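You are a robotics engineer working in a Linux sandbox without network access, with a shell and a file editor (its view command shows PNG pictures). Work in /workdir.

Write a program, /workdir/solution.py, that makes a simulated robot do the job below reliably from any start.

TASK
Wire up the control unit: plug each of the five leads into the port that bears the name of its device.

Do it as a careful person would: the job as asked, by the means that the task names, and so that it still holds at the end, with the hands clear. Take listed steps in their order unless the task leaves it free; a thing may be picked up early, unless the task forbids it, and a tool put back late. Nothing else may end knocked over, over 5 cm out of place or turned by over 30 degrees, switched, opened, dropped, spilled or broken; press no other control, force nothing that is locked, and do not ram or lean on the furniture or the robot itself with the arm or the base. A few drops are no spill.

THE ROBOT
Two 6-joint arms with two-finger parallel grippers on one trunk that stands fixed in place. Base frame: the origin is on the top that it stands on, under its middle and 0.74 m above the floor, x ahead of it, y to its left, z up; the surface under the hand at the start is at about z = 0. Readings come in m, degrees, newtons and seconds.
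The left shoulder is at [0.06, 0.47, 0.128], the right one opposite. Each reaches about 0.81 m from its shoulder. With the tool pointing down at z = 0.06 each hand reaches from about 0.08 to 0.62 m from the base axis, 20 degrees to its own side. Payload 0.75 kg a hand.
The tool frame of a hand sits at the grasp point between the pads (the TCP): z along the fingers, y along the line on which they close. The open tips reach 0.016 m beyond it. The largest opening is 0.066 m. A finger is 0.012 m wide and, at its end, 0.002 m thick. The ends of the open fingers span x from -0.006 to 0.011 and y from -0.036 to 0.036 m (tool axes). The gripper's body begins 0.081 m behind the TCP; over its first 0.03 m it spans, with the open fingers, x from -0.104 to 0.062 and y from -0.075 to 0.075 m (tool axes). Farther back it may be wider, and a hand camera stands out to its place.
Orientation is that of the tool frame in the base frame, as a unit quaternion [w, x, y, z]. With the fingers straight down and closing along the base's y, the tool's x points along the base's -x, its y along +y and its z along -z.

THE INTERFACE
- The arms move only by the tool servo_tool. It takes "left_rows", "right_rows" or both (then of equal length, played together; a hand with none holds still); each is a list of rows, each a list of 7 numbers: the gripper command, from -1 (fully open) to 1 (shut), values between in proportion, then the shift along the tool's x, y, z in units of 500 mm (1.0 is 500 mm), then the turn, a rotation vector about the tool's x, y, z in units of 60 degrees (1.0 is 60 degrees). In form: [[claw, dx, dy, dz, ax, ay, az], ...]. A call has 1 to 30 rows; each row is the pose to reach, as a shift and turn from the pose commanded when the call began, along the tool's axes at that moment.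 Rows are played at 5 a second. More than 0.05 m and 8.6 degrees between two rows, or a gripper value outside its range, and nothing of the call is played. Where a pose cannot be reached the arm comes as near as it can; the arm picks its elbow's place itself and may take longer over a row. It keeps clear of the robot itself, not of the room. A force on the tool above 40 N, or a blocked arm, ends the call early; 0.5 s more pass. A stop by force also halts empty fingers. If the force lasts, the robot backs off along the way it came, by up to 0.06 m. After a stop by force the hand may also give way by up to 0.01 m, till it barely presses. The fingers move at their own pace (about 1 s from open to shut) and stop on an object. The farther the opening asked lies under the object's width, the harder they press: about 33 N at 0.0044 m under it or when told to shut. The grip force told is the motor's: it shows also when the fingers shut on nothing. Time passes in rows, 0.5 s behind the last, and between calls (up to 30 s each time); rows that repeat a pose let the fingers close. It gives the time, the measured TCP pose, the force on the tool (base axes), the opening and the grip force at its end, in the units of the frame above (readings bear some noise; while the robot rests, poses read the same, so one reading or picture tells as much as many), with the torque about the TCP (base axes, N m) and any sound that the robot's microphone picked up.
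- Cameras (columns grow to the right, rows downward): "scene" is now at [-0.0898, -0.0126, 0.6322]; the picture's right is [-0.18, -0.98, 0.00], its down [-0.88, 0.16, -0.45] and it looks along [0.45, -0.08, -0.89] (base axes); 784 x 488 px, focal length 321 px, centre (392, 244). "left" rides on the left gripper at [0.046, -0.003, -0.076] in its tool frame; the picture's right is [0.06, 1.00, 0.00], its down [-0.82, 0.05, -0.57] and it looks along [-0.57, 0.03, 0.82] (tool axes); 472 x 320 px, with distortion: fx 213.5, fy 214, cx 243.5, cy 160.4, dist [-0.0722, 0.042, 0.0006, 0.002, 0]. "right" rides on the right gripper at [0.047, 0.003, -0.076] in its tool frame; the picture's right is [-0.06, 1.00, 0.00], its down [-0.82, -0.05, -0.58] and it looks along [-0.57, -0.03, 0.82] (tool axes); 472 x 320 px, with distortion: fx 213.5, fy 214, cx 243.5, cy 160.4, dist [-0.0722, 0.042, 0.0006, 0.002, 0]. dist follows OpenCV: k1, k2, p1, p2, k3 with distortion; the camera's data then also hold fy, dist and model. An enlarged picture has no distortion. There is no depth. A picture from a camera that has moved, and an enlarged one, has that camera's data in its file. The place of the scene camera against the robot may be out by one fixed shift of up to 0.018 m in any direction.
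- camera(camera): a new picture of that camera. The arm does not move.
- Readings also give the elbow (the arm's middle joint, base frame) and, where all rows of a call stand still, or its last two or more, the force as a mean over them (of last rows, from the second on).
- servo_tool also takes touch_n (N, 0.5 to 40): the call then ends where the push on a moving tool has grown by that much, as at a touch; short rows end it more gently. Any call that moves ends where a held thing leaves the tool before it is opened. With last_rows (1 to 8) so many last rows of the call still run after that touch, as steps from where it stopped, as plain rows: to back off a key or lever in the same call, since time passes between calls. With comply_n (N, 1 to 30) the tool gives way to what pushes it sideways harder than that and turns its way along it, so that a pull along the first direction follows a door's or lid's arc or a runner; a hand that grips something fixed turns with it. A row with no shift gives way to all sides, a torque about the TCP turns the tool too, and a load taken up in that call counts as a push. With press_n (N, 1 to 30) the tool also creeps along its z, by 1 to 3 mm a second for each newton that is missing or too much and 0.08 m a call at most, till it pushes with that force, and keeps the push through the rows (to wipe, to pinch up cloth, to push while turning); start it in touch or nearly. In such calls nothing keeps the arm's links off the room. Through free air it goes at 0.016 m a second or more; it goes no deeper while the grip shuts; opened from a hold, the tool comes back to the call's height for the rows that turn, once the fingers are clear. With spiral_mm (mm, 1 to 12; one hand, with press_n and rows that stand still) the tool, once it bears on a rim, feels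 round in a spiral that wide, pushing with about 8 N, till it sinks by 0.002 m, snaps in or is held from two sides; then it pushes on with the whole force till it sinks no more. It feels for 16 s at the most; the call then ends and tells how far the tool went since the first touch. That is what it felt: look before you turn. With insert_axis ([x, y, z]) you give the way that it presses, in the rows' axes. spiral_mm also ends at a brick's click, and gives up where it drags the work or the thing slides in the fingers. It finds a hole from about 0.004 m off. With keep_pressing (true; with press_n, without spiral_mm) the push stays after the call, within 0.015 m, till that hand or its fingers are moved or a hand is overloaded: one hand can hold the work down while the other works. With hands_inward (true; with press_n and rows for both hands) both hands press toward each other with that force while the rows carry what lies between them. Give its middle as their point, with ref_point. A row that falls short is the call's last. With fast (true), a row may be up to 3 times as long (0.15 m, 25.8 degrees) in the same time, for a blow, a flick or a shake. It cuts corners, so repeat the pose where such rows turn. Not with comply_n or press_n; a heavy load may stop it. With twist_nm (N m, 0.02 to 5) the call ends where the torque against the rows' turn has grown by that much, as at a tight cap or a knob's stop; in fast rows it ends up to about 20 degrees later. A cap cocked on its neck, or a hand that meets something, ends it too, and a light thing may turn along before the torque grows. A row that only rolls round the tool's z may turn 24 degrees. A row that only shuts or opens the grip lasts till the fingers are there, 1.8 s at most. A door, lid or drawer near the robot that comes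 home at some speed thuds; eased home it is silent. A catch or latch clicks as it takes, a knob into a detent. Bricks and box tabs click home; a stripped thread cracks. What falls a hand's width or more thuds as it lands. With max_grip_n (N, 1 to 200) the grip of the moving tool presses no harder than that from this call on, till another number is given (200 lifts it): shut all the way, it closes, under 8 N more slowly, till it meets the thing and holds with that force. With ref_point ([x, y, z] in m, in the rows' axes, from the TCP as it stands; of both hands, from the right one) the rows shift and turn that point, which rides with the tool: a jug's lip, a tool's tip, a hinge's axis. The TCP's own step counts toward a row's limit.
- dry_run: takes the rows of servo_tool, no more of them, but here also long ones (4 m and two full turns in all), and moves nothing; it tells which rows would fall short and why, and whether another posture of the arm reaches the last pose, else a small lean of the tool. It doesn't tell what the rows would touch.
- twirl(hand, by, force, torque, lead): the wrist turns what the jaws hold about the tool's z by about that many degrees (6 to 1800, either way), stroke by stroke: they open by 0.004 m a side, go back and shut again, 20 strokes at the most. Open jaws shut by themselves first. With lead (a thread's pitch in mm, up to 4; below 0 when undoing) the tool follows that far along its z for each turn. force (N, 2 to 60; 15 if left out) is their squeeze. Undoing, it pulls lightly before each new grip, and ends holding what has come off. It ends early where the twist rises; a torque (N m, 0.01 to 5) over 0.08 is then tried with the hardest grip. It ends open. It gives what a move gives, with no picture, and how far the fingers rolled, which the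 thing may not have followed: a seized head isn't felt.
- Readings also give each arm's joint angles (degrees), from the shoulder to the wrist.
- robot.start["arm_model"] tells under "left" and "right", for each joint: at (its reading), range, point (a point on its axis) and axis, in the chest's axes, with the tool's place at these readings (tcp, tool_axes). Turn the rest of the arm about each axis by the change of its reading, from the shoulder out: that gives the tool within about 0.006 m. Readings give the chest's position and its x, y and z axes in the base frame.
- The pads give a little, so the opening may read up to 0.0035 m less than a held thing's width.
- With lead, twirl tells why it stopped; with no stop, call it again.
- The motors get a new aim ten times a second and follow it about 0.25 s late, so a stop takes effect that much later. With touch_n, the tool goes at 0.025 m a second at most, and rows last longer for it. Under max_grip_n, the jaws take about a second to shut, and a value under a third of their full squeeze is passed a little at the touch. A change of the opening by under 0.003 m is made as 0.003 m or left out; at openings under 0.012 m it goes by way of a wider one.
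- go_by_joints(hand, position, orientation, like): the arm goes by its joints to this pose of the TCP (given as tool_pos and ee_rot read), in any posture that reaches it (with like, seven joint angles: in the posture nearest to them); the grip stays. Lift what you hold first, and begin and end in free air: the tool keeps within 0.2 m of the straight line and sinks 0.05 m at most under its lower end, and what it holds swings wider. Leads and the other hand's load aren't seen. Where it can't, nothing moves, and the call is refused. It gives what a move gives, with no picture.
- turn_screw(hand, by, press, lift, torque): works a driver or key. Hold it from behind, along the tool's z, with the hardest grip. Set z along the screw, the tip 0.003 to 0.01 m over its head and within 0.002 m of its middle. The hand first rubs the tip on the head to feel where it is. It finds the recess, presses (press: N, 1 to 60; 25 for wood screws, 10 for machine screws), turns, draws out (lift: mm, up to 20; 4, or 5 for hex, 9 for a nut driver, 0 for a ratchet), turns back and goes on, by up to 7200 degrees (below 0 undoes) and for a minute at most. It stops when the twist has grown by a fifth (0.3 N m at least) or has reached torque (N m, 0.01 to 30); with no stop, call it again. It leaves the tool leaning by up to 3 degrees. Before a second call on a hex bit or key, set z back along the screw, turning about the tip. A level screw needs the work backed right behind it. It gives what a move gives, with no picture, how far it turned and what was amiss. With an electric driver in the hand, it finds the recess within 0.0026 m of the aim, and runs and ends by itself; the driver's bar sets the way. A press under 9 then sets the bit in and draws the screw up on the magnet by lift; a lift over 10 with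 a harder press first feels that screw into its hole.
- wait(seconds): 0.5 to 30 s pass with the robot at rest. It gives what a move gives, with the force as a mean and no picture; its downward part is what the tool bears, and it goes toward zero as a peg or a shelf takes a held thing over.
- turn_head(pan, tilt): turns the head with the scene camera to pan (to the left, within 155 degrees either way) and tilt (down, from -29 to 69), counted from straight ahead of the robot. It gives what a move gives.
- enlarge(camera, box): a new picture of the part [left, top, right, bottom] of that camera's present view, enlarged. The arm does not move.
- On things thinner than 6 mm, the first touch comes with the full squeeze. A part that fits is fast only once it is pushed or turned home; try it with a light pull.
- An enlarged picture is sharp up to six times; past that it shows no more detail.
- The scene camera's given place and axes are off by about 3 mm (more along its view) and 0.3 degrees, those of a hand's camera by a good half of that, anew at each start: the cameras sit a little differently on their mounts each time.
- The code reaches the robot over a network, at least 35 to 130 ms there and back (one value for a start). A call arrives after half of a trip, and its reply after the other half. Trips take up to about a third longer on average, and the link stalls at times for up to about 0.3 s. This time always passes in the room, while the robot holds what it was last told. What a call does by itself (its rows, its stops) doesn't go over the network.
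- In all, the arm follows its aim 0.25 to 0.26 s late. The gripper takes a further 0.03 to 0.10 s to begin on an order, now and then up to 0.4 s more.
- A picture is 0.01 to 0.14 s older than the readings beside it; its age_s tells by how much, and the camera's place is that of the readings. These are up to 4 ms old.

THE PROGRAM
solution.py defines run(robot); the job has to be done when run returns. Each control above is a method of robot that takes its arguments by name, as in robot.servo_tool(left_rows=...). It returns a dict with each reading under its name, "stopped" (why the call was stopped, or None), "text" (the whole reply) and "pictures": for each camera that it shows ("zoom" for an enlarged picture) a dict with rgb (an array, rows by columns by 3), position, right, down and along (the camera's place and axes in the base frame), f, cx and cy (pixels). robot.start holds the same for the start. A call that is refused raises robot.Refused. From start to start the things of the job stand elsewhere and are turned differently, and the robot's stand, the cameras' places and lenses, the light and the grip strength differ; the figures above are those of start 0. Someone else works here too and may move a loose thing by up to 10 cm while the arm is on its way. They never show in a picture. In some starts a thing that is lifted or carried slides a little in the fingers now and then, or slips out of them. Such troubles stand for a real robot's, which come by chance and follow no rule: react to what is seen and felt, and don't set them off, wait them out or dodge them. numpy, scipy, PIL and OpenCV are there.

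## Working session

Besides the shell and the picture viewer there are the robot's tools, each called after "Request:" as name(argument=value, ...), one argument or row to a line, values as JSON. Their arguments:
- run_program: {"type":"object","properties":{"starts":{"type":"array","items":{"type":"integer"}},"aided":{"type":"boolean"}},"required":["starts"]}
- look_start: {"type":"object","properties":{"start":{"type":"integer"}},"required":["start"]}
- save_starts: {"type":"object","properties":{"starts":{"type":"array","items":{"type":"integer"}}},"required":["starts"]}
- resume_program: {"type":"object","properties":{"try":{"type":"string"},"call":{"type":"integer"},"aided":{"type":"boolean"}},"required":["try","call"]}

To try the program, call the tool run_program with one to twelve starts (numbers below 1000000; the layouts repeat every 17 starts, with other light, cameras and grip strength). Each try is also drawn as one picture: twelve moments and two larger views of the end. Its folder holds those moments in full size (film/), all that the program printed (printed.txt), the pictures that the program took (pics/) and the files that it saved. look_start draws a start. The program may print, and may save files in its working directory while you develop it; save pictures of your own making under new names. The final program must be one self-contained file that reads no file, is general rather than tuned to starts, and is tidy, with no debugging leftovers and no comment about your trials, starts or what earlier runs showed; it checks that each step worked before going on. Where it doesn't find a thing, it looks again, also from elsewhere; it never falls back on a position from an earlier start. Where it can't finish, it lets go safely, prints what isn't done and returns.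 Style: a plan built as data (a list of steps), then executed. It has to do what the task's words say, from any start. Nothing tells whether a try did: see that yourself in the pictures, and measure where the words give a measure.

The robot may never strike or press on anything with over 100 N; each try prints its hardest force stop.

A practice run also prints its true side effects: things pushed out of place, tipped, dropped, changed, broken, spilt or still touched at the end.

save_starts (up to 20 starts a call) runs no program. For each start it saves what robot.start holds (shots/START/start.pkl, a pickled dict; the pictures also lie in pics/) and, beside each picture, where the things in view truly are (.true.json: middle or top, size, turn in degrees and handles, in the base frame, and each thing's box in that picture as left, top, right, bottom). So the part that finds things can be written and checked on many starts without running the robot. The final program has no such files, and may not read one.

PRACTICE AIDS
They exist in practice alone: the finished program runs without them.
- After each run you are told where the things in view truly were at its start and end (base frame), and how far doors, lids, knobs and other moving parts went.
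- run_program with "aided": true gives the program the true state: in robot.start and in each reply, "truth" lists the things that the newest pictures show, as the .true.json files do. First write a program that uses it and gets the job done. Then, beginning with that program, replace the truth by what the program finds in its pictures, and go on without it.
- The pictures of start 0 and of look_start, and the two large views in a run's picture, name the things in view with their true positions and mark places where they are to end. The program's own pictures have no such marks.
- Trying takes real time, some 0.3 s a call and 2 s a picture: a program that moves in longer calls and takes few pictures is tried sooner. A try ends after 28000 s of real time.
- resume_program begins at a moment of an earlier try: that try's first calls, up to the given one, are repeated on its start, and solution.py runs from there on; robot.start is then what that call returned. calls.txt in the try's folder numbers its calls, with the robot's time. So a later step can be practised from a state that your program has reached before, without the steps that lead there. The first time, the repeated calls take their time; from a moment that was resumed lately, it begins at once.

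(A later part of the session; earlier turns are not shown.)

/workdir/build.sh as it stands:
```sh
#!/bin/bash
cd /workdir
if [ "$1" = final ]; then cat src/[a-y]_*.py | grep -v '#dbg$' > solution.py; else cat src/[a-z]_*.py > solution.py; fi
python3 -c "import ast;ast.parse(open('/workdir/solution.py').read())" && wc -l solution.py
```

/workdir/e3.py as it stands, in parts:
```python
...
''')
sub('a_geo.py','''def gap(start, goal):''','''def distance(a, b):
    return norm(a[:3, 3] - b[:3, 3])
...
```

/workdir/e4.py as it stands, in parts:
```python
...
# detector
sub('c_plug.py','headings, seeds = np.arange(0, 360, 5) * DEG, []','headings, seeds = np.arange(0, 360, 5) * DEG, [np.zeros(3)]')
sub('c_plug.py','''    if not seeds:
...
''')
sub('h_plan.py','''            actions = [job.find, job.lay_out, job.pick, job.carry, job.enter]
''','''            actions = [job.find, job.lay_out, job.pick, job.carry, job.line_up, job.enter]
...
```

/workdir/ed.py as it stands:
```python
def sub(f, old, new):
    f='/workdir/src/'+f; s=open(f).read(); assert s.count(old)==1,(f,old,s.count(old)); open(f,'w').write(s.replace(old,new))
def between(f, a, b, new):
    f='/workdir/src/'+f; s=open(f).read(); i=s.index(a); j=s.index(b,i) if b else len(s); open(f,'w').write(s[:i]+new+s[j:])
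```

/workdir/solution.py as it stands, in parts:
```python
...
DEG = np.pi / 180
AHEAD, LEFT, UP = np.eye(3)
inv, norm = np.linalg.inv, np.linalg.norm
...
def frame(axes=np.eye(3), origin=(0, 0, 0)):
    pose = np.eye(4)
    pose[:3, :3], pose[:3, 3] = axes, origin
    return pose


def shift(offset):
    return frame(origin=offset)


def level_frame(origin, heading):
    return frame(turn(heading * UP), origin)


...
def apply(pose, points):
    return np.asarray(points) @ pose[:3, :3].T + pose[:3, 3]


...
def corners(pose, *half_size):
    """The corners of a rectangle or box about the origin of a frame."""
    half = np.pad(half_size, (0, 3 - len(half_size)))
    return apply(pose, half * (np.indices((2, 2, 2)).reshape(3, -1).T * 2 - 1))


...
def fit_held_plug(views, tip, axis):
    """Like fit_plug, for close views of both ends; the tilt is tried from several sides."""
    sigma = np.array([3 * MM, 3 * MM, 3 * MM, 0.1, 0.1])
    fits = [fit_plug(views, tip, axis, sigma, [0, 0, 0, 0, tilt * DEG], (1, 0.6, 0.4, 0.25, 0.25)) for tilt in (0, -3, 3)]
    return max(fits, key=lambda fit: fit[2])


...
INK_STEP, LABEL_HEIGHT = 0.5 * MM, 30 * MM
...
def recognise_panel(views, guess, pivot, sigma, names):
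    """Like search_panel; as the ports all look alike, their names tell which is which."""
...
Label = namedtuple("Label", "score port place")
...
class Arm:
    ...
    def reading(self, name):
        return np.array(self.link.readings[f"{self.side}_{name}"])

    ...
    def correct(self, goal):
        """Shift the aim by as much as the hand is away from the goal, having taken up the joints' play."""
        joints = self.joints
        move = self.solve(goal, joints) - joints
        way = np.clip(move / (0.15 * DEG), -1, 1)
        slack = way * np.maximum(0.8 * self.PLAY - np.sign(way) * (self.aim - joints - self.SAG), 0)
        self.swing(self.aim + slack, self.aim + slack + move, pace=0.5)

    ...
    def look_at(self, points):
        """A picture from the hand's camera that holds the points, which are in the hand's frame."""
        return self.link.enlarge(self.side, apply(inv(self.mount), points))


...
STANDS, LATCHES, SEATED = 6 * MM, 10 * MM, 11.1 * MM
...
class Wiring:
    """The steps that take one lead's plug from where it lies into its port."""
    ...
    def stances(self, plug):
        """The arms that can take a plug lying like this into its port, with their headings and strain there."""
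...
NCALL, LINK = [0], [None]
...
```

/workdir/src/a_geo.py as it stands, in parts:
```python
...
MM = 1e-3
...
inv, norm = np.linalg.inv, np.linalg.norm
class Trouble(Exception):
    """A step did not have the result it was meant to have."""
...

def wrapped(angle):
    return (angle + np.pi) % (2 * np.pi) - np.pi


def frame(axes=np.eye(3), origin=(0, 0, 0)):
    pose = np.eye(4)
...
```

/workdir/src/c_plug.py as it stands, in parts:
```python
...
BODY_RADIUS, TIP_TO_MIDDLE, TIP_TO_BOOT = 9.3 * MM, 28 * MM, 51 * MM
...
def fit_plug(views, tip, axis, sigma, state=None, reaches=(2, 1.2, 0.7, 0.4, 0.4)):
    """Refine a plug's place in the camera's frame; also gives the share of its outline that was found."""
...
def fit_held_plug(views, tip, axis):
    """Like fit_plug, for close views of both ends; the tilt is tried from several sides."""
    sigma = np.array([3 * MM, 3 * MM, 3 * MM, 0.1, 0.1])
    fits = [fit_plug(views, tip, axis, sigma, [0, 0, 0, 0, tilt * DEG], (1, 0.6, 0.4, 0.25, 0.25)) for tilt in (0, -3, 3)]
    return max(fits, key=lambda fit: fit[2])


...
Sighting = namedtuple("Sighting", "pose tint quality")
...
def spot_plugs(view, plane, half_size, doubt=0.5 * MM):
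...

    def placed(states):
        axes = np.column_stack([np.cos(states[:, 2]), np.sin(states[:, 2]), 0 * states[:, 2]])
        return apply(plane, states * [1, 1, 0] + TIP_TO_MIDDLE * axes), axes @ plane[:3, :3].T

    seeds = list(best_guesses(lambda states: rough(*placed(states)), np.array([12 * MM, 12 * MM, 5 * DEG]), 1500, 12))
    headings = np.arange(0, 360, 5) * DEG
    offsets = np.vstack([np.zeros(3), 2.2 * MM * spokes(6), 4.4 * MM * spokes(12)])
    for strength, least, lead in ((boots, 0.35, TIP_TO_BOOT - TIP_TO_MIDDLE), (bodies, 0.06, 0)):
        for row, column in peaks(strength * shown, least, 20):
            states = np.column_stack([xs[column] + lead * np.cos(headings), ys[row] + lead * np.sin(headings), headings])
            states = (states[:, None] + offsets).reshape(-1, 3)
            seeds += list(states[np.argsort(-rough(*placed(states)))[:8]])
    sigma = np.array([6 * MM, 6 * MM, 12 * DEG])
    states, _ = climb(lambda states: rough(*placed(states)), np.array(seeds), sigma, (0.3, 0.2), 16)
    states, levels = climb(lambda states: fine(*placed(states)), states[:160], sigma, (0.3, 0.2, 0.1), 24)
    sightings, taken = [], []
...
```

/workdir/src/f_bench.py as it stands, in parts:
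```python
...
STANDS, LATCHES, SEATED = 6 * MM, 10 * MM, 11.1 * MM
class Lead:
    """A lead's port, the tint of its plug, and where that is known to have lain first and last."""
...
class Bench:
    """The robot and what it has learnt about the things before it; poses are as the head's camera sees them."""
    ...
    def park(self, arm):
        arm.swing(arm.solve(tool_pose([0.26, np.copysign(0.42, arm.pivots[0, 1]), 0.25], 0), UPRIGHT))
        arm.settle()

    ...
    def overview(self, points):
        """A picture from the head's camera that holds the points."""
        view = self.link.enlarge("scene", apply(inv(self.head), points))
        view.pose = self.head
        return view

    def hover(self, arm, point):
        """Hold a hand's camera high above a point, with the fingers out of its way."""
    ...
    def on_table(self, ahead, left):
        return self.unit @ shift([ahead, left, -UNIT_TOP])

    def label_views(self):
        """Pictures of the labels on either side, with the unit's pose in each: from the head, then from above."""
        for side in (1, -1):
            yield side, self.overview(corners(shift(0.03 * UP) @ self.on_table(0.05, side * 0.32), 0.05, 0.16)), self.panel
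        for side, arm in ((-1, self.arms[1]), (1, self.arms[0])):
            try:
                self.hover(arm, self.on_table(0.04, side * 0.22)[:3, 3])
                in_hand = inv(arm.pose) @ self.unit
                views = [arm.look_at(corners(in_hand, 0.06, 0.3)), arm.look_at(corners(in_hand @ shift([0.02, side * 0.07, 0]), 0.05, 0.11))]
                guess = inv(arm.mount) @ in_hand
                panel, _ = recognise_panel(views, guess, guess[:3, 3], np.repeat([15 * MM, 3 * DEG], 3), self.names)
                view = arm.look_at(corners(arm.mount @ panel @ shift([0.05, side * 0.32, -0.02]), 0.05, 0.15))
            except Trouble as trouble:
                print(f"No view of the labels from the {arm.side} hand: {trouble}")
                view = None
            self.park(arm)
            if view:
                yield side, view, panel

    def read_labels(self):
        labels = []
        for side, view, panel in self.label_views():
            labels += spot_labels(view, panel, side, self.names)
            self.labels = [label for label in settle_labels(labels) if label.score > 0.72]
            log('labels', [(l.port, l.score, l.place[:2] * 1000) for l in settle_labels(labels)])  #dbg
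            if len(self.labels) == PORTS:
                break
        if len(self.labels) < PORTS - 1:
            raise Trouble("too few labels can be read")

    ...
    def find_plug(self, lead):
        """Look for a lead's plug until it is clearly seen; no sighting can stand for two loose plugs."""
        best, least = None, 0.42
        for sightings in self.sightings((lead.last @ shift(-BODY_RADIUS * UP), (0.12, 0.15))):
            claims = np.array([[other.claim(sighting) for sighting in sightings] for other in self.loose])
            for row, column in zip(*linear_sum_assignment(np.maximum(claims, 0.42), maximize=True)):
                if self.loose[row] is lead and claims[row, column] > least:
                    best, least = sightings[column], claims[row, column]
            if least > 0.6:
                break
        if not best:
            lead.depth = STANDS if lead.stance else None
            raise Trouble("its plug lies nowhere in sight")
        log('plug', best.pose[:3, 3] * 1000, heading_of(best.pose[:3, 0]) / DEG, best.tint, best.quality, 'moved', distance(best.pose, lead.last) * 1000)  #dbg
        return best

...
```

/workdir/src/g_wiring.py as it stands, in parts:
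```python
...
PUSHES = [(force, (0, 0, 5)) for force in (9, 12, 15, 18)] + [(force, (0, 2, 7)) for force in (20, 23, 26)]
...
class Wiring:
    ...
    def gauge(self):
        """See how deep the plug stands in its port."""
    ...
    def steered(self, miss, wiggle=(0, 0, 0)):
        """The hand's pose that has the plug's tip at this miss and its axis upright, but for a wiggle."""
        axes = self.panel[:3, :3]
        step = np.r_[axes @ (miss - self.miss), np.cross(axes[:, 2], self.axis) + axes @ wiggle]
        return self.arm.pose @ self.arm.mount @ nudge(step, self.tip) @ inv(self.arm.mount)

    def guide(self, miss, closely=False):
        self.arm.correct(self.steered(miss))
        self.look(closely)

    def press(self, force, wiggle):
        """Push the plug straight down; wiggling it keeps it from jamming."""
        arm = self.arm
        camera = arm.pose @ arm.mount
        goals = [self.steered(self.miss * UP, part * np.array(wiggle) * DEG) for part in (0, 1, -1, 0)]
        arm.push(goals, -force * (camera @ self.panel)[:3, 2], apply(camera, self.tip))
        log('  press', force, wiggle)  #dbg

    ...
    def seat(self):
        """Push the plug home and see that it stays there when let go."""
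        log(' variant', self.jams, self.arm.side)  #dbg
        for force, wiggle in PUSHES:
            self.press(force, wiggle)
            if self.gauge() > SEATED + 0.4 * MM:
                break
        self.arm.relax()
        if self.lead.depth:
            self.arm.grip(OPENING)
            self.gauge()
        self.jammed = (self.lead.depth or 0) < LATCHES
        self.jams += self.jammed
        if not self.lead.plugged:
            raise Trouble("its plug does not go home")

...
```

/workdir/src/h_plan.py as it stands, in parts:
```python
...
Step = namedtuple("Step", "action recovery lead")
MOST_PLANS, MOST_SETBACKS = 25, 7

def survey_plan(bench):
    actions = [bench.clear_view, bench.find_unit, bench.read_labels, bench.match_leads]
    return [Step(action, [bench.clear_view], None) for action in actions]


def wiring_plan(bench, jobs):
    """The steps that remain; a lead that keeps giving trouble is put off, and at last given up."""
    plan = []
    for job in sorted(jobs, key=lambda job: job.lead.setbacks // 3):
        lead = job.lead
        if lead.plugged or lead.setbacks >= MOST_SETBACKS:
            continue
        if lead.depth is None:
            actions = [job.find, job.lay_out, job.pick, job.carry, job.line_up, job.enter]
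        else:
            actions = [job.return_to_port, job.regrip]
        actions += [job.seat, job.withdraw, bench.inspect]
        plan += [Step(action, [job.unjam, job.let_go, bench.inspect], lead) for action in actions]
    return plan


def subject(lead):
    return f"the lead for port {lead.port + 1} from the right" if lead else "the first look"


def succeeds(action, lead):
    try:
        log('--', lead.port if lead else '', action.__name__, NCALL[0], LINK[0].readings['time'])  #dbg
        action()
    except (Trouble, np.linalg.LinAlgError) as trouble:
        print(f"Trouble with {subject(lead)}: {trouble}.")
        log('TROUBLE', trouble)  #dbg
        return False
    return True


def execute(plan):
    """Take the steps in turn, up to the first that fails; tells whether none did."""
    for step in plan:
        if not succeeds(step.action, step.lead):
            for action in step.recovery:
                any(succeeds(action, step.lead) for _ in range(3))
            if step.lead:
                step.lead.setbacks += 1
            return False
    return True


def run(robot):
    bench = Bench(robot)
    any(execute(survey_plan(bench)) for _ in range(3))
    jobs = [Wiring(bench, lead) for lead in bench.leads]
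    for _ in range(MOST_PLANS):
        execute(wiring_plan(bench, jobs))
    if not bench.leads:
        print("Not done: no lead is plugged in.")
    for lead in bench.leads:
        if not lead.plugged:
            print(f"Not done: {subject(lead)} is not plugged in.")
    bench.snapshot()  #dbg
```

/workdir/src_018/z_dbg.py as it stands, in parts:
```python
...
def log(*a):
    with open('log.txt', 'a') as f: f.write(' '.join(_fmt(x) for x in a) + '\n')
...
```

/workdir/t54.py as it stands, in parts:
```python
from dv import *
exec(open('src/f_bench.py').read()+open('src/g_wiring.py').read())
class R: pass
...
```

View /workdir/view/a.png

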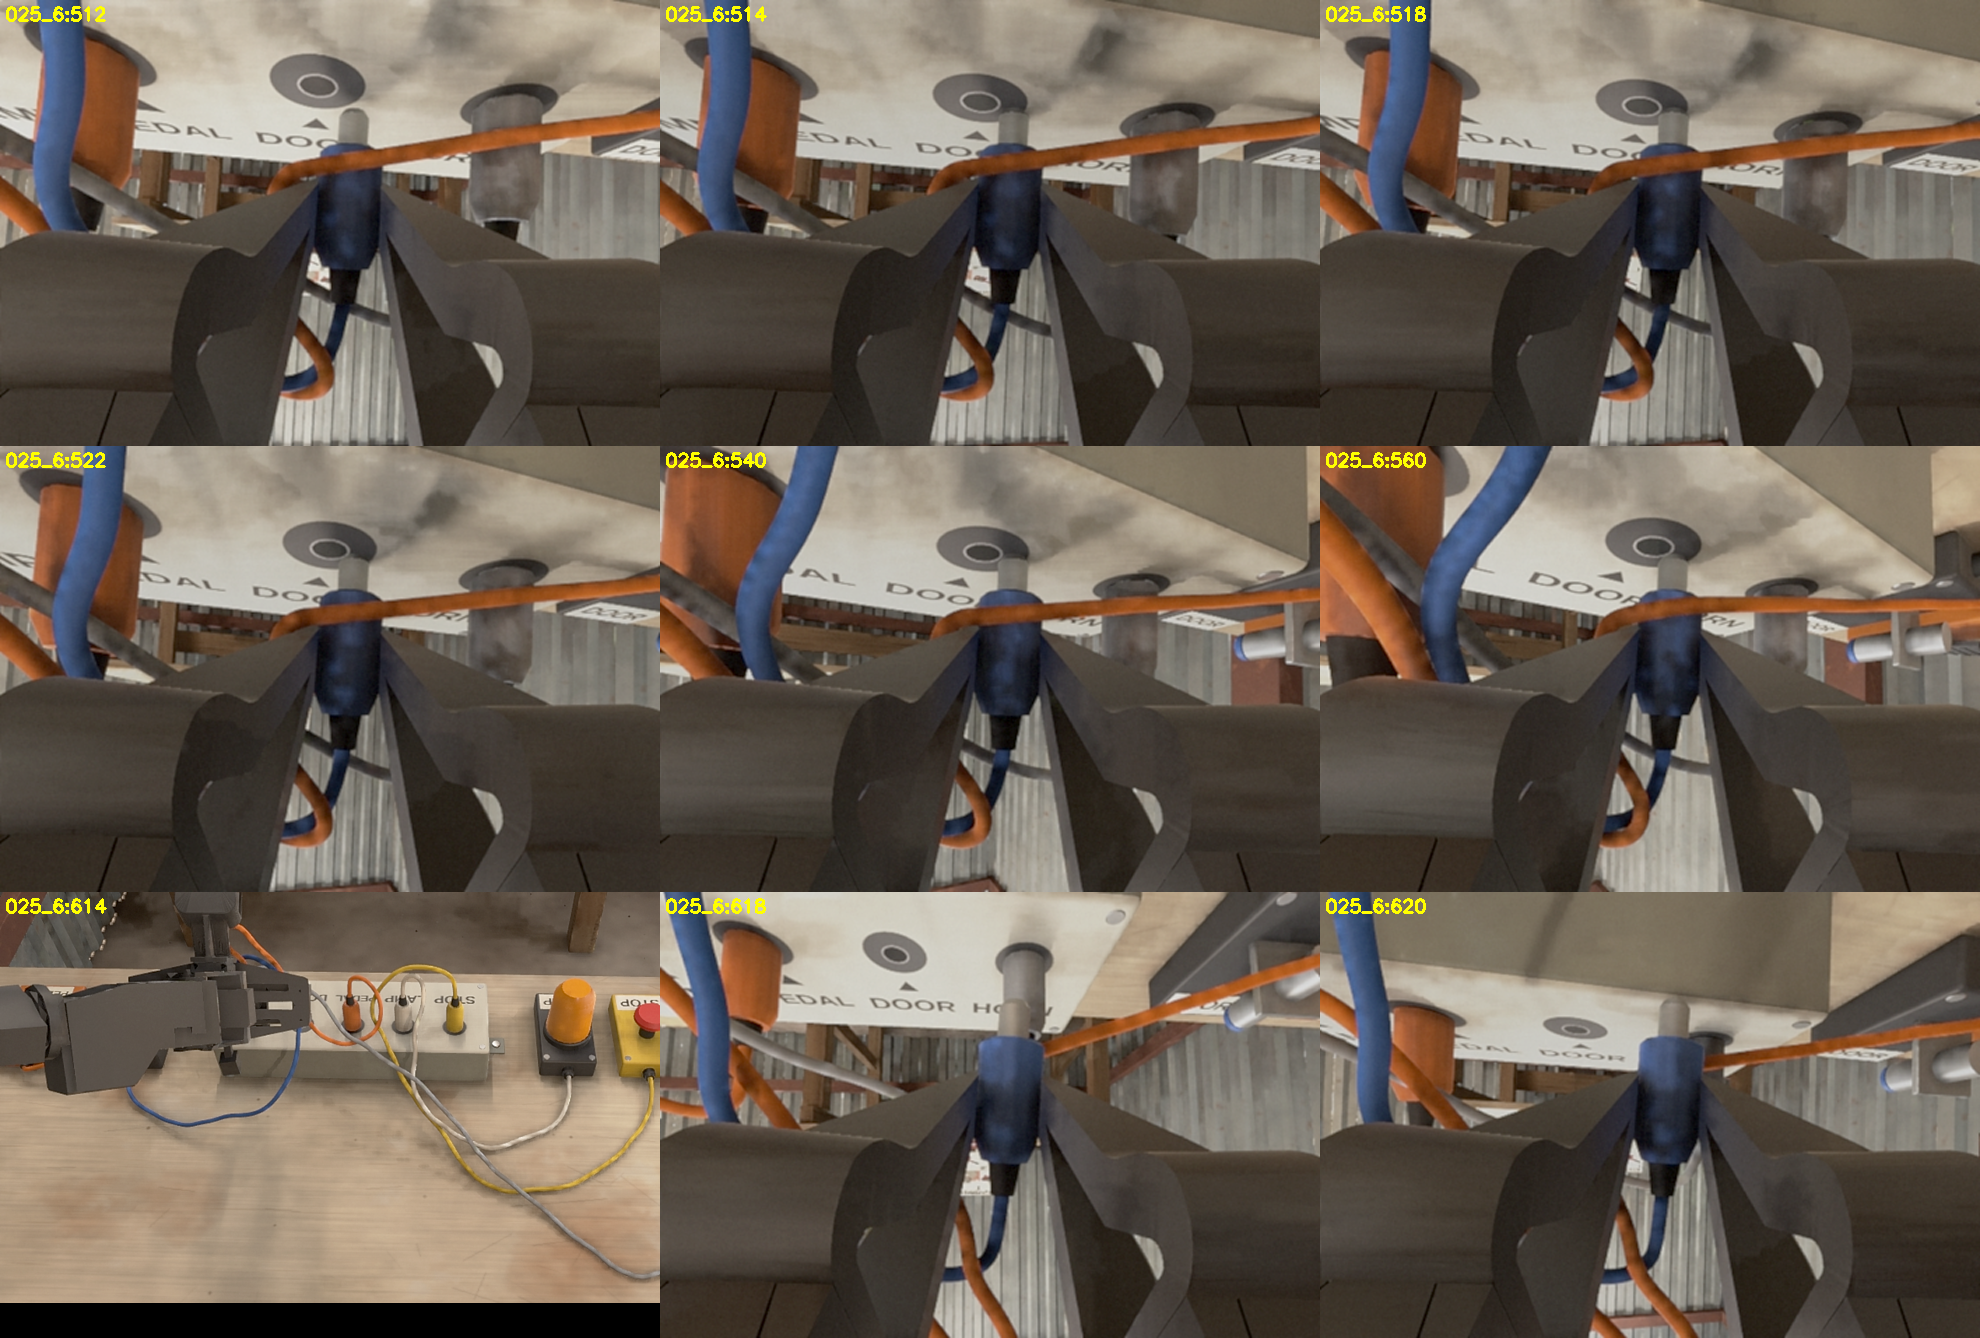

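```bash
cd /workdir && cat > t55.py <<'E'
import glob,re,numpy as np
for d in sorted(glob.glob('runs/01[5-9]_*')+glob.glob('runs/02*')):
    F=[];step=''
    for l in open(d+'/log.txt'):
        if l.startswith('--'): step=l
        if l.startswith('  tip') and 'enter' in step: F.append(np.linalg.norm(np.fromstring(re.findall(r'F \[([^\]]*)\]',l)[0],sep=' ')[:2]))
    if F: print(d[5:].replace('start',''),'%.0f'%max(F),end='; ')
E
python3 t55.py
```

```text
015_10 8; 015_11 9; 015_12 10; 015_13 11; 015_14 10; 015_15 10; 015_16 11; 015_3 9; 015_4 9; 015_5 8; 015_6 8; 015_9 14; 016_10 10; 016_12 9; 016_13 10; 016_3 10; 016_34 10; 016_35 9; 016_36 8; 016_41 8; 016_42 9; 016_5 9; 016_6 9; 016_9 10; 017_3 10; 017_37 10; 017_40 9; 018_20 10; 018_23 11; 018_3 9; 018_37 11; 018_40 10; 018_6 7; 019_51 8; 019_52 8; 019_53 7; 019_55 8; 019_56 7; 019_58 10; 019_59 9; 019_60 13; 019_61 11; 019_62 9; 019_65 10; 019_67 13; 020_0 8; 020_1 9; 020_2 8; 020_5 7; 020_55 11; 020_8 10; 021_0 8; 021_1 10; 021_10 8; 021_5 9; 021_7 9; 021_9 10; 022_11 9; 022_12 10; 022_13 11; 022_14 12; 022_15 10; 022_16 11; 022_3 8; 022_5 8; 023_11 9; 023_14 11; 023_16 11; 023_4 11; 023_5 7; 023_6 11; 024_1 8; 024_14 10; 024_3 11; 024_4 10; 024_7 8; 024_9 10; 025_11 11; 025_14 9; 025_16 13; 025_4 9; 025_5 9; 025_6 32; 
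```

```bash
cd /workdir && cat > t56.py <<'E'
import glob,re,numpy as np,collections
fin=[]
for d in sorted(glob.glob('runs/01[6-9]_*')+glob.glob('runs/02[0-4]*')):
    T=open(d+'/log.txt').read().split('\n-- ')
    for t in T:
        if re.match(r'\d seat',t):
            seq=[('SNAP' if 'snap)' in l else 'p'+l.split()[1] if 'press' in l else l.split()[1]) for l in t.split('\n') if 'snap)' in l or l.startswith('  in') or l.startswith('  press')]
            if 'SNAP' in seq:
                after=seq[seq.index('SNAP'):]; fin.append(after[-1])
                if len(after)>4 or float(after[-1])<11.7: print(d[5:],t[0],' '.join(seq))
            else: print('NOSNAP',d[5:],t[0],' '.join(seq))
print(sorted(collections.Counter(fin).items()))
E
python3 t56.py
```

```text
016_start10 1 p9 7.00 SNAP p12 10.80 p15 12.00 12.20
016_start10 0 p9 7.40 SNAP p12 11.20 p15 11.60 11.80
016_start10 2 p9 7.40 SNAP p12 10.80 p15 11.60 11.80
016_start10 4 p9 7.20 p12 9.80 SNAP p15 11.40 p18 11.60 11.40
016_start12 3 p9 7.60 SNAP p12 10.60 p15 12.00 12.00
016_start13 0 p9 7.60 SNAP p12 11.80 11.60
016_start3 1 p9 8.20 SNAP p12 11.60 11.20
016_start3 3 p9 7.40 p12 8.60 SNAP p15 11.20 p18 12.20 11.80
016_start3 0 p9 7.20 p12 8.40 SNAP p15 11.00 p18 11.80 11.60
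016_start3 4 p9 7.20 SNAP p12 11.40 p15 12.00 11.80
016_start34 3 p9 7.40 SNAP p12 11.00 p15 12.00 11.80
016_start34 0 SNAP p9 10.20 p12 11.80 11.60
016_start35 3 p9 7.20 SNAP p12 11.80 11.40
016_start36 0 p9 7.00 p12 8.20 SNAP p15 11.00 p18 11.80 11.80
016_start36 2 p9 7.20 p12 8.60 SNAP p15 10.60 p18 11.20 p20 11.40 p23 11.40 p26 11.60 11.40
016_start36 4 p9 6.60 p12 8.20 SNAP p15 11.80 11.60
016_start41 4 p9 6.80 SNAP p12 11.40 p15 11.80 11.60
016_start42 0 p9 7.40 SNAP p12 11.80 11.40
016_start5 3 p9 6.80 SNAP p12 11.00 p15 12.00 12.00
016_start5 0 p9 7.80 SNAP p12 10.80 p15 11.60 11.40
016_start5 4 p9 7.00 SNAP p12 11.20 p15 12.00 12.00
016_start9 1 p9 7.20 p12 8.40 SNAP p15 11.40 p18 11.80 11.80
016_start9 0 p9 7.40 SNAP p12 11.60 11.60
016_start9 4 SNAP p9 11.40 p12 11.60 11.60
017_start3 1 p9 8.60 SNAP p12 11.60 11.60
017_start3 3 p9 7.00 p12 8.40 SNAP p15 11.00 p18 11.80 12.00
017_start3 0 p9 6.80 p12 7.80 SNAP p15 10.00 p18 11.40 p20 12.40 12.20
017_start3 2 p9 6.60 p12 8.00 SNAP p15 11.00 p18 12.20 12.00
017_start37 1 p9 8.00 SNAP p12 11.20 p15 12.20 11.80
017_start37 3 p9 7.00 p12 8.80 SNAP p15 11.40 p18 11.80 11.20
017_start37 0 p9 8.40 SNAP p12 11.60 11.60
017_start40 1 SNAP p9 11.40 p12 11.60 11.80
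NOSNAP 017_start40 0 p9 7.80 p12 8.20 p15 8.60 p18 8.80 p20 8.60 p23 9.20 p26 9.40 8.40 8.40 8.20 7.80 p9 8.00 p12 8.40 p15 8.60 p18 8.80 p20 9.00 p23 9.20 p26 9.20 8.40 8.40 8.40 8.00 p9 7.60 p12
NOSNAP 017_start40 0 p9 8.20 p12 8.40 p15 8.20 p18 8.60 p20 8.80 p23 9.00 p26 9.00 8.40 8.40 8.40 8.00 p9 8.40 p12 8.80 p15 8.80 p18 8.80 p20 9.20 p23 9.00 p26 9.20 8.40 8.40 8.60 7.60 p5 p9 7.40 p12 8.60 p15 8.60 p18 8.80 p20 8.80 p23 9.20 p26 9.20
NOSNAP 017_start40 0 p9 8.20 p12 8.40 p15 8.60 p18 8.80 p20 8.80 p23 9.00 p26 9.40 8.40 8.40 8.40 7.40 p9 8.20 p12 8.40 p15 8.60 p18 9.00 p20 8.80 p23 9.20 p26 9.20 8.60 8.60 8.40 7.80 p9 7.20 p12 8.00 p15 7.80 p18 8.20 p20 8.40 p23 9.00 p26 9.40 8.20 8.20
NOSNAP 017_start40 0 p9 8.00 p12 8.60 p15 8.60 p18 8.80 p20 9.00 p23 9.00 p26 9.00 8.20 8.20 8.40 7.80 p9 8.20 p12 8.20 p15 8.80 p18 8.80 p20 8.60 p23 9.20 p26 9.00 8.00 8.00 8.20 7.80 p5 p9 7.40 p12 8.00 p15 8.00 p18 8.60 p20 9.00 p23 9.60 p26 9.80 8.40 8.40 8.40 8.20 p9 8.00 p12 8.40 p15 9.00 p18 9.00 p20 9.00 p23 9.20 p26 9.40
NOSNAP 017_start40 0 p9 8.00 p12 8.40 p15 8.60 p18 8.80 p20 9.00 p23 9.00 p26 9.20 8.20 8.40 8.40 7.80 p9 8.20 p12 8.40 p15 8.60 p18 8.80 p20 9.00 p23 9.40 p26 9.00 8.40 8.40 8.40 7.60 p5 p9 7.00 p12 7.20 p15 7.40 p18 7.60 p20 8.40 p23 8.40 p26 8.60 8.00 8.00 8.60 8.00 p9 8.40 p12 8.40 p15 8.60 p18 8.80 p20 8.80 p23 9.00 p26 9.00
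NOSNAP 017_start40 0 p9 8.00 p12 8.40 p15 8.80 p18 8.80 p20 9.00 p23 9.00 p26 9.20 8.20 8.20 8.20 8.00 p9 8.40 p12 8.60 p15 8.60 p18 8.80 p20 9.20 p23 9.20 p26 9.40 8.40 8.40 8.20 7.60 p9 6.60 p12 7.40 p15 7.60 p18 8.00 p20 8.40 p23 8.60 p26 8.80 7.40 7.40 8.00 7.60 p9 8.00 p12 8.20 p15 8.60 p18 9.00 p20 8.80 p23 9.00 p26 9.40
NOSNAP 017_start40 0 p9 7.80 p12 8.40 p15 8.60 p18 8.60 p20 9.00 p23 9.20 p26 9.20
018_start20 0 p9 8.00 SNAP p12 11.20 p15 11.80 11.60
018_start23 0 SNAP p9 11.40 p12 11.60 11.40
018_start23 2 p9 7.60 SNAP p12 11.40 p15 12.20 12.20
018_start23 4 p9 7.00 SNAP p12 11.20 p15 12.20 12.40
018_start3 0 p9 7.20 p12 9.20 SNAP p15 11.40 p18 11.40 p20 12.00 11.80
018_start37 1 p9 7.80 SNAP p12 11.80 11.40
018_start37 0 SNAP p9 11.60 11.60
018_start37 2 p9 7.60 SNAP p12 10.80 p15 12.40 12.20
018_start37 4 p9 6.40 p12 7.80 SNAP p15 11.40 p18 11.80 11.80
018_start40 0 SNAP p9 11.80 11.60
018_start6 3 p9 6.60 p12 8.20 p15 9.80 SNAP p18 11.60 11.60
018_start6 2 SNAP p9 10.80 p12 12.00 12.00
019_start51 4 p9 6.40 p12 8.00 SNAP p15 11.80 11.60
019_start52 3 p9 6.60 p12 8.40 SNAP p15 11.80 11.60
019_start52 4 p9 7.60 SNAP p12 11.60 11.60
019_start53 1 p9 7.40 SNAP p12 10.60 p15 11.80 12.00
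019_start53 3 p9 6.80 p12 7.80 SNAP p15 10.60 p18 12.00 12.00
019_start53 0 p9 7.00 SNAP p12 11.60 11.60
019_start53 2 p9 7.80 SNAP p12 11.40 p15 12.20 12.00
019_start55 3 p9 6.60 p12 7.80 SNAP p15 11.00 p18 12.40 12.40
019_start56 3 p9 7.80 p12 9.20 SNAP p15 12.20 11.40
019_start56 0 p9 6.80 p12 10.20 SNAP p15 11.60 11.60
019_start58 4 p9 7.00 SNAP p12 10.40 p15 12.00 12.00
019_start59 3 p9 7.00 SNAP p12 11.60 11.60
019_start59 0 SNAP p9 10.80 p12 12.00 12.00
019_start60 1 p9 7.00 p12 9.00 SNAP p15 11.80 11.40
019_start60 0 p9 7.60 SNAP p12 11.60 11.40
019_start60 4 p9 7.80 SNAP p12 11.60 11.40
019_start61 0 p9 7.20 SNAP p12 10.60 p15 11.80 12.00
019_start61 4 SNAP p9 11.00 p12 11.80 11.80
019_start65 1 SNAP p9 10.80 p12 12.00 12.00
019_start67 0 p9 7.80 SNAP p12 11.80 11.60
020_start0 0 p9 6.80 p12 7.80 p15 8.40 SNAP p18 10.20 p20 11.80 11.80
020_start0 4 p9 6.40 p12 8.00 SNAP p15 10.40 p18 11.80 12.00
020_start1 0 p9 8.00 SNAP p12 11.60 11.40
NOSNAP 020_start1 2 p9 7.20 p12 7.60 p15 7.80 p18 8.00 p20 8.40 p23 8.40 p26 8.40 6.80
020_start2 1 p9 8.00 SNAP p12 11.60 11.60
020_start2 3 p9 7.00 p12 9.20 SNAP p15 10.20 p18 11.80 12.00
020_start2 0 p9 6.80 p12 8.00 SNAP p15 10.60 p18 11.80 11.80
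020_start2 4 p9 7.80 SNAP p12 11.60 11.60
020_start5 0 p9 7.60 SNAP p12 11.00 p15 11.60 11.40
020_start55 3 p9 7.40 p12 8.60 SNAP p15 11.00 p18 12.00 12.40
020_start55 4 p9 6.80 p12 8.40 SNAP p15 11.40 p18 12.60 12.40
020_start8 3 p9 7.20 SNAP p12 11.20 p15 11.60 11.60
020_start8 4 p9 6.40 p12 9.00 SNAP p15 11.40 p18 11.60 11.60
021_start1 1 p9 7.00 p12 8.40 SNAP p15 10.80 p18 11.60 11.60
021_start1 3 p9 5.20 p12 7.20 SNAP p15 10.80 p18 11.60 11.60
021_start1 0 p9 7.20 SNAP p12 10.40 p15 11.80 11.80
021_start1 2 p9 7.20 SNAP p12 10.60 p15 12.00 11.80
021_start1 4 p9 6.80 p12 8.60 SNAP p15 11.60 11.60
021_start10 1 p9 7.60 SNAP p12 11.20 p15 12.00 11.80
021_start10 0 p9 7.60 SNAP p12 10.80 p15 11.80 11.60
021_start10 2 p9 8.00 SNAP p12 11.60 11.40
021_start10 4 p9 7.40 p12 9.60 SNAP p15 11.60 11.60
021_start5 3 p9 7.60 SNAP p12 11.60 11.60
021_start5 0 p9 7.40 p12 9.60 SNAP p15 11.60 11.40
NOSNAP 021_start5 1 p9 7.40 p12 8.20 p15 8.60 p18 8.80 p20 9.00 p23 9.20 p26 9.80 7.40
021_start7 1 p9 7.00 p12 8.20 SNAP p15 11.60 11.40
021_start7 0 p9 7.40 SNAP p12 11.60 11.60
021_start7 4 p9 6.60 p12 9.60 SNAP p15 11.80 11.60
021_start9 0 p9 10.00 SNAP p12 11.60 11.60
021_start9 2 p9 7.60 SNAP p12 11.60 11.60
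022_start12 0 SNAP p9 11.40 p12 12.00 11.80
022_start12 4 p9 7.40 SNAP p12 11.80 11.60
022_start13 0 p9 7.40 SNAP p12 11.40 p15 12.20 12.00
022_start14 1 p9 7.60 SNAP p12 11.40 p15 12.00 12.00
022_start14 0 SNAP p9 11.60 11.60
022_start14 4 p9 6.60 p12 8.60 SNAP p15 11.80 11.60
022_start15 0 p9 7.40 SNAP p12 12.00 11.60
022_start16 1 SNAP p9 11.60 11.60
022_start3 3 p9 7.20 p12 8.20 SNAP p15 10.60 p18 12.00 11.80
022_start3 0 p9 6.80 p12 8.60 SNAP p15 11.60 11.40
022_start3 2 p9 6.40 p12 8.00 SNAP p15 11.00 p18 12.00 11.80
022_start5 3 p9 7.60 SNAP p12 11.00 p15 12.20 12.00
022_start5 0 p9 7.20 SNAP p12 10.60 p15 11.80 12.00
023_start11 4 SNAP p9 10.80 p12 11.60 11.60
023_start11 0 p9 6.80 SNAP p12 11.00 p15 10.60 p18 9.00 p20
NOSNAP 023_start11 0 p9 12.20 12.00
023_start14 3 p9 7.40 SNAP p12 10.60 p15 12.00 12.00
023_start16 3 p9 7.60 SNAP p12 11.20 p15 11.40 p18 11.40 p20 11.60 11.80
023_start16 2 p9 7.60 SNAP p12 10.80 p15 12.00 11.80
023_start4 1 p9 8.20 SNAP p12 11.60 11.60
023_start4 3 p9 7.80 SNAP p12 11.60 11.60
NOSNAP 023_start4 2 p9 6.80 p12 7.60 p15 8.00 p18 8.40 p20 8.80 p23 9.00 p26 9.20 8.80
NOSNAP 023_start4 2 p9 7.60 p12 8.20 p15 8.20 p18 8.80 p20 9.00 p23 9.40 p26 9.60 9.40
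NOSNAP 023_start4 2 p9 7.60 p12 8.40 p15 8.80 p18 9.00 p20 9.40 p23 9.40 p26 9.60 9.20
023_start5 0 p9 7.20 SNAP p12 11.00 p15 11.60 11.60
023_start6 3 p9 6.80 p12 7.80 SNAP p15 11.80 11.40
024_start1 1 p9 7.00 p12 8.40 SNAP p15 11.00 p18 12.00 11.80
024_start1 3 p9 7.60 SNAP p12 10.00 p15 11.60 11.60
NOSNAP 024_start1 4 p9 6.40 6.40
024_start1 4 p9 7.00 p12 9.00 SNAP p15 11.60 11.40
NOSNAP 024_start14 3 p9 7.40 7.40
024_start14 3 p9 7.40 SNAP p12 11.40 p15 12.00 12.00
024_start3 1 p9 8.80 SNAP p12 11.40 p15 12.00 11.80
024_start3 3 p9 6.80 p12 9.60 SNAP p15 11.40 p18 12.60 12.20
024_start3 0 p9 7.00 p12 8.60 SNAP p15 11.40 p18 12.00 12.00
NOSNAP 024_start3 4 p9 6.80 6.80
NOSNAP 024_start4 3 p9 7.40 7.40
024_start4 3 p9 7.00 SNAP p12 11.00 p15 11.80 11.80
024_start4 0 p9 7.20 SNAP p12 10.80 p15 12.00 11.80
024_start7 1 p9 7.20 p12 8.20 SNAP p15 11.40 p18 12.20 12.00
024_start7 0 p9 6.80 SNAP p12 10.60 p15 11.80 11.80
NOSNAP 024_start7 4 p9 7.00 7.00
024_start9 1 p9 7.00 p12 8.40 SNAP p15 11.20 p18 12.00 12.00
024_start9 0 p9 10.20 SNAP p12 11.60 11.60
024_start9 4 SNAP p9 11.40 11.40
[('11.20', 2), ('11.40', 20), ('11.60', 45), ('11.80', 113), ('12.00', 86), ('12.20', 33), ('12.40', 10), ('p20', 1)]
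```

```bash
cd /workdir && cat > /tmp/e2.py <<'E'
from ed import *
sub('g_wiring.py','''        """Push the plug home and see that it stays there when let go."""
        log(' variant', self.jams, self.arm.side)  #dbg
        for force, wiggle in PUSHES:
            self.press(force, wiggle)
            if self.gauge() > SEATED + 0.4 * MM:
                break
''','''        """Push the plug home and once more, and see that it stays there when let go."""
        log(' variant', self.jams, self.arm.side)  #dbg
        for force, wiggle in PUSHES:
            was_home = self.lead.plugged
            self.press(force, wiggle)
            if self.gauge() > SEATED and was_home:
                break
''')
sub('g_wiring.py','''    def guide(self, miss, closely=False):
        self.arm.correct(self.steered(miss))
''','''    def guide(self, miss, closely=False):
        """Bring the plug's tip to this miss, unless a taut lead or anything else resists."""
        self.arm.correct(self.steered(miss))
        if norm(self.arm.reading("ft_force")[:2]) > 20:
            raise Trouble("something holds the hand back")
''')
sub('h_plan.py','MOST_PLANS, MOST_SETBACKS = 25, 7','MOST_PLANS, PUT_OFF_AFTER, GIVE_UP_AFTER = 35, 5, 10')
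sub('h_plan.py','setbacks // 3','setbacks // PUT_OFF_AFTER')
sub('h_plan.py','>= MOST_SETBACKS','>= GIVE_UP_AFTER')
sub('a_geo.py','''def wrapped(angle):
    return (angle + np.pi) % (2 * np.pi) - np.pi


''','')
E
PYTHONPATH=. python3 /tmp/e2.py; ./build.sh final; awk 'length>120{print FILENAME": "FNR": "length": "$0}' solution.py; cat > unused.py <<'E'
import ast,re,builtins
s=open('solution.py').read(); t=ast.parse(s)
names=set()
for n in ast.walk(t):
    if isinstance(n,(ast.FunctionDef,ast.ClassDef)): names.add(n.name)
    if isinstance(n,ast.Name) and isinstance(n.ctx,ast.Store): names.add(n.id)
    if isinstance(n,ast.Attribute) and isinstance(n.ctx,ast.Store): names.add(n.attr)
    if isinstance(n,ast.arg): names.add(n.arg)
    if isinstance(n,ast.alias): names.add(n.asname or n.name)
loads={n.id for n in ast.walk(t) if isinstance(n,ast.Name) and isinstance(n.ctx,ast.Load)}
attrs={n.attr for n in ast.walk(t) if isinstance(n,ast.Attribute) and isinstance(n.ctx,ast.Load)}
print('unused',names-loads-attrs); print('undefined',loads-names-set(dir(builtins)))
for f in ast.walk(t):
    if isinstance(f,ast.FunctionDef):
        st={n.id for n in ast.walk(f) if isinstance(n,ast.Name) and isinstance(n.ctx,ast.Store)}|{a.arg for a in f.args.args}
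        ld={n.id for n in ast.walk(f) if isinstance(n,ast.Name) and isinstance(n.ctx,ast.Load)}
        if st-ld-{'_','self'}: print(f.name,st-ld-{'_','self'})
E
python3 unused.py
```

```text
1503 solution.py
solution.py: 396: 122:         return (edge / (edge + 0.15)).mean(-1) + 0.2 * np.clip(darker, -0.3, 0.8).mean(-1) - 0.5 * np.minimum(patchy, 0.2)
solution.py: 416: 122:     fits = [fit_plug(views, tip, axis, sigma, [0, 0, 0, 0, tilt * DEG], (1, 0.6, 0.4, 0.25, 0.25)) for tilt in (0, -3, 3)]
solution.py: 489: 121:             states = np.column_stack([xs[column] + lead * np.cos(headings), ys[row] + lead * np.sin(headings), headings])
solution.py: 883: 123:             yield side, self.overview(corners(shift(0.03 * UP) @ self.on_table(0.05, side * 0.32), 0.05, 0.16)), self.panel
solution.py: 888: 141:                 views = [arm.look_at(corners(in_hand, 0.06, 0.3)), arm.look_at(corners(in_hand @ shift([0.02, side * 0.07, 0]), 0.05, 0.11))]
solution.py: 1259: 125:         ends = [arm.look_at(apply(arm.mount, corners(shift(tip - back * axis), 0.009, 0.009))) for back in (6 * MM, 48 * MM)]
unused {'run', '__init__', '_'}
undefined {'refusal', 'trouble'}
dark_to_light {'shown'}
```

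```bash
cd /workdir && cat > /tmp/e3.py <<'E'
from ed import *
sub('c_plug.py','''        return (edge / (edge + 0.15)).mean(-1) + 0.2 * np.clip(darker, -0.3, 0.8).mean(-1) - 0.5 * np.minimum(patchy, 0.2)
''','''        outlined = (edge / (edge + 0.15)).mean(-1)
        return outlined + 0.2 * np.clip(darker, -0.3, 0.8).mean(-1) - 0.5 * np.minimum(patchy, 0.2)
''')
sub('c_plug.py','''    sigma = np.array([3 * MM, 3 * MM, 3 * MM, 0.1, 0.1])
    fits = [fit_plug(views, tip, axis, sigma, [0, 0, 0, 0, tilt * DEG], (1, 0.6, 0.4, 0.25, 0.25)) for tilt in (0, -3, 3)]
''','''    sigma, reaches = np.array([3 * MM, 3 * MM, 3 * MM, 0.1, 0.1]), (1, 0.6, 0.4, 0.25, 0.25)
    fits = [fit_plug(views, tip, axis, sigma, [0, 0, 0, 0, tilt * DEG], reaches) for tilt in (0, -3, 3)]
''')
sub('c_plug.py','''    for strength, least, lead in (''','''    for strength, least, behind in (''')
sub('c_plug.py','''            states = np.column_stack([xs[column] + lead * np.cos(headings), ys[row] + lead * np.sin(headings), headings])
            states = (states[:, None] + offsets).reshape(-1, 3)
''','''            x, y = xs[column] + behind * np.cos(headings), ys[row] + behind * np.sin(headings)
            states = (np.column_stack([x, y, headings])[:, None] + offsets).reshape(-1, 3)
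''')
between('f_bench.py','    def label_views(self):','    def read_labels(self):','''    def labels_from_above(self, arm, side):
        """A hand's picture of the labels on one side, and the unit's pose in its camera's frame."""
        self.hover(arm, self.on_table(0.04, side * 0.22)[:3, 3])
        in_hand = inv(arm.pose) @ self.unit
        views = [arm.look_at(corners(in_hand, 0.06, 0.3)),
                 arm.look_at(corners(in_hand @ shift([0.02, side * 0.07, 0]), 0.05, 0.11))]
        guess = inv(arm.mount) @ in_hand
        panel, _ = recognise_panel(views, guess, guess[:3, 3], np.repeat([15 * MM, 3 * DEG], 3), self.names)
        return arm.look_at(corners(arm.mount @ panel @ shift([0.05, side * 0.32, -0.02]), 0.05, 0.15)), panel

    def label_views(self):
        """Pictures of the labels on either side, with the unit's pose in each: from the head, then from above."""
        for side in (1, -1):
            devices = shift(LABEL_HEIGHT * UP) @ self.on_table(0.05, side * 0.32)
            yield side, self.overview(corners(devices, 0.05, 0.16)), self.panel
        for side, arm in ((-1, self.arms[1]), (1, self.arms[0])):
            try:
                view, panel = self.labels_from_above(arm, side)
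            except Trouble as trouble:
                print(f"No view of the labels from the {arm.side} hand: {trouble}.")
                continue
            finally:
                self.park(arm)
            yield side, view, panel

''')
sub('f_bench.py','''            lead.depth = STANDS if lead.stance else None
''','''            lead.depth = STANDS if lead.stance else None  # it may have stayed in its port: inspect will tell
''')
between('h_plan.py','def succeeds(action, lead):','    jobs = [','''def succeeds(action, lead):
    try:
        log('--', lead.port if lead else '', action.__name__, NCALL[0], LINK[0].readings['time'])  #dbg
        action()
    except (Trouble, ValueError) as trouble:
        print(f"Trouble with {subject(lead)}: {trouble}.")
        log('TROUBLE', trouble)  #dbg
        return False
    return True


def persist(attempt, *arguments):
    """Make an attempt until it works, three times at the most."""
    return any(attempt(*arguments) for _ in range(3))


def execute(plan):
    """Take the steps in turn, up to the first that fails, and recover from that; tells whether none failed."""
    for step in plan:
        if not succeeds(step.action, step.lead):
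            for action in step.recovery:
                persist(succeeds, action, step.lead)
            if step.lead:
                step.lead.setbacks += 1
            return False
    return True


def run(robot):
    bench = Bench(robot)
    persist(execute, survey_plan(bench))
''')
E
PYTHONPATH=. python3 /tmp/e3.py; ./build.sh final; awk 'length>120{print FILENAME": "FNR": "length": "$0}' solution.py; python3 unused.py
grep -h "^unit" runs/01[5-9]*/log.txt runs/02*/log.txt | tr -d '[]' | awk '{printf "%d %d %d\n",$2/10+.5,$3/10,$5}' | sort -u | tr '\n' ';'
cat > t57.py <<'E'
from t54 import *
r=R(); r.start=pickle.load(open('shots/0/start.pkl','rb')); b=Bench(r); b.head=np.eye(4)
b.labels=[Label(1,0,np.array([.064,y,0])) for y in(.368,.249,-.24,-.33,-.42)]
for h in (-12,0,12):
  for x in (.40,.44,.48,.52,.54):
    row=[]
    for y in (-.11,-.06,0,.06,.11):
        b.panel=level_frame([x,y,.05],h*DEG); c=[]
        for p,yy in enumerate((-.08,-.13,.05,.12,-.02)):
            S=Sighting(b.on_table(-.14,yy)@shift(BODY_RADIUS*UP),0,0); w=Wiring(b,Lead(p,S)); st=w.stances(S.pose)
            c.append(min([s.cost for s in st]+[99]))
        row.append('%5.1f(%d)'%(max(c),np.argmax(c)))
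    print(h,x,' '.join(row),flush=True)
E
time python3 t57.py
```

```text
1515 solution.py
solution.py: 1266: 125:         ends = [arm.look_at(apply(arm.mount, corners(shift(tip - back * axis), 0.009, 0.009))) for back in (6 * MM, 48 * MM)]
unused {'run', '_', '__init__'}
undefined {'refusal', 'trouble'}
dark_to_light {'shown'}
42 2 12;42 3 11;43 1 12;44 1 11;44 1 8;44 3 11;45 0 13;45 1 8;45 3 11;46 0 11;47 -1 5;47 1 11;47 2 -6;47 2 8;48 0 13;48 0 5;48 1 0;48 1 13;48 2 -6;48 4 -2;49 -3 7;49 0 3;49 4 5;49 6 -1;49 7 -1;49 7 -2;50 0 3;50 0 8;50 5 -2;50 6 -2;51 -7 0;51 0 0;51 5 -1;51 8 -1;52 -6 0;52 0 3;-12 0.4   0.1(4)   0.0(0)   0.3(3)   1.1(3)   2.3(3)
-12 0.44   0.4(4)   0.1(4)   0.9(3)   2.4(3)   4.4(3)
-12 0.48   0.8(4)   0.4(3)   1.8(3)   4.1(3)   6.8(3)
-12 0.52   1.6(4)   1.1(2)   2.6(3)   5.6(3)   9.2(3)
-12 0.54   2.4(4)   1.9(2)   2.9(3)   6.3(3)  10.2(3)
0 0.4   0.0(0)   0.1(4)   0.0(0)   0.0(0)   0.0(0)
0 0.44   0.1(1)   0.3(4)   0.0(0)   0.0(0)   0.1(4)
0 0.48   0.7(1)   0.9(4)   0.0(0)   0.1(4)   0.6(3)
0 0.52   1.6(1)   2.0(4)   0.2(2)   0.3(3)   1.3(3)
0 0.54   2.0(1)   2.9(4)   0.4(2)   0.6(1)   1.7(3)
12 0.4   2.7(1)   1.4(1)   0.4(4)   0.0(1)   0.0(0)
12 0.44   5.0(1)   2.8(1)   1.2(1)   0.2(1)   0.0(1)
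12 0.48   7.5(1)   4.6(1)   2.1(1)   0.5(1)   0.3(1)
12 0.52  10.0(1)   6.2(1)   3.8(4)   0.9(1)   1.3(1)
12 0.54  11.0(1)   7.0(1)   5.4(4)   1.3(1)   2.3(1)
real	0m20.150s
user	0m20.289s
sys	0m0.036s
```

```bash
cd /workdir && cat > /tmp/e4.py <<'E'
from ed import *
sub('g_wiring.py','''        ends = [arm.look_at(apply(arm.mount, corners(shift(tip - back * axis), 0.009, 0.009))) for back in (6 * MM, 48 * MM)]
        self.tip, self.axis, share = fit_held_plug(ends, tip, axis)
''','''        ends = [corners(arm.mount @ shift(tip - back * MM * axis), 0.009, 0.009) for back in (6, 48)]
        self.tip, self.axis, share = fit_held_plug([arm.look_at(end) for end in ends], tip, axis)
''')
E
PYTHONPATH=. python3 /tmp/e4.py; ./build.sh; grep -c -i "fault\|practice" solution.py; rm -rf runs/022*/pics runs/023*/pics
```

```text
1565 solution.py
3
```

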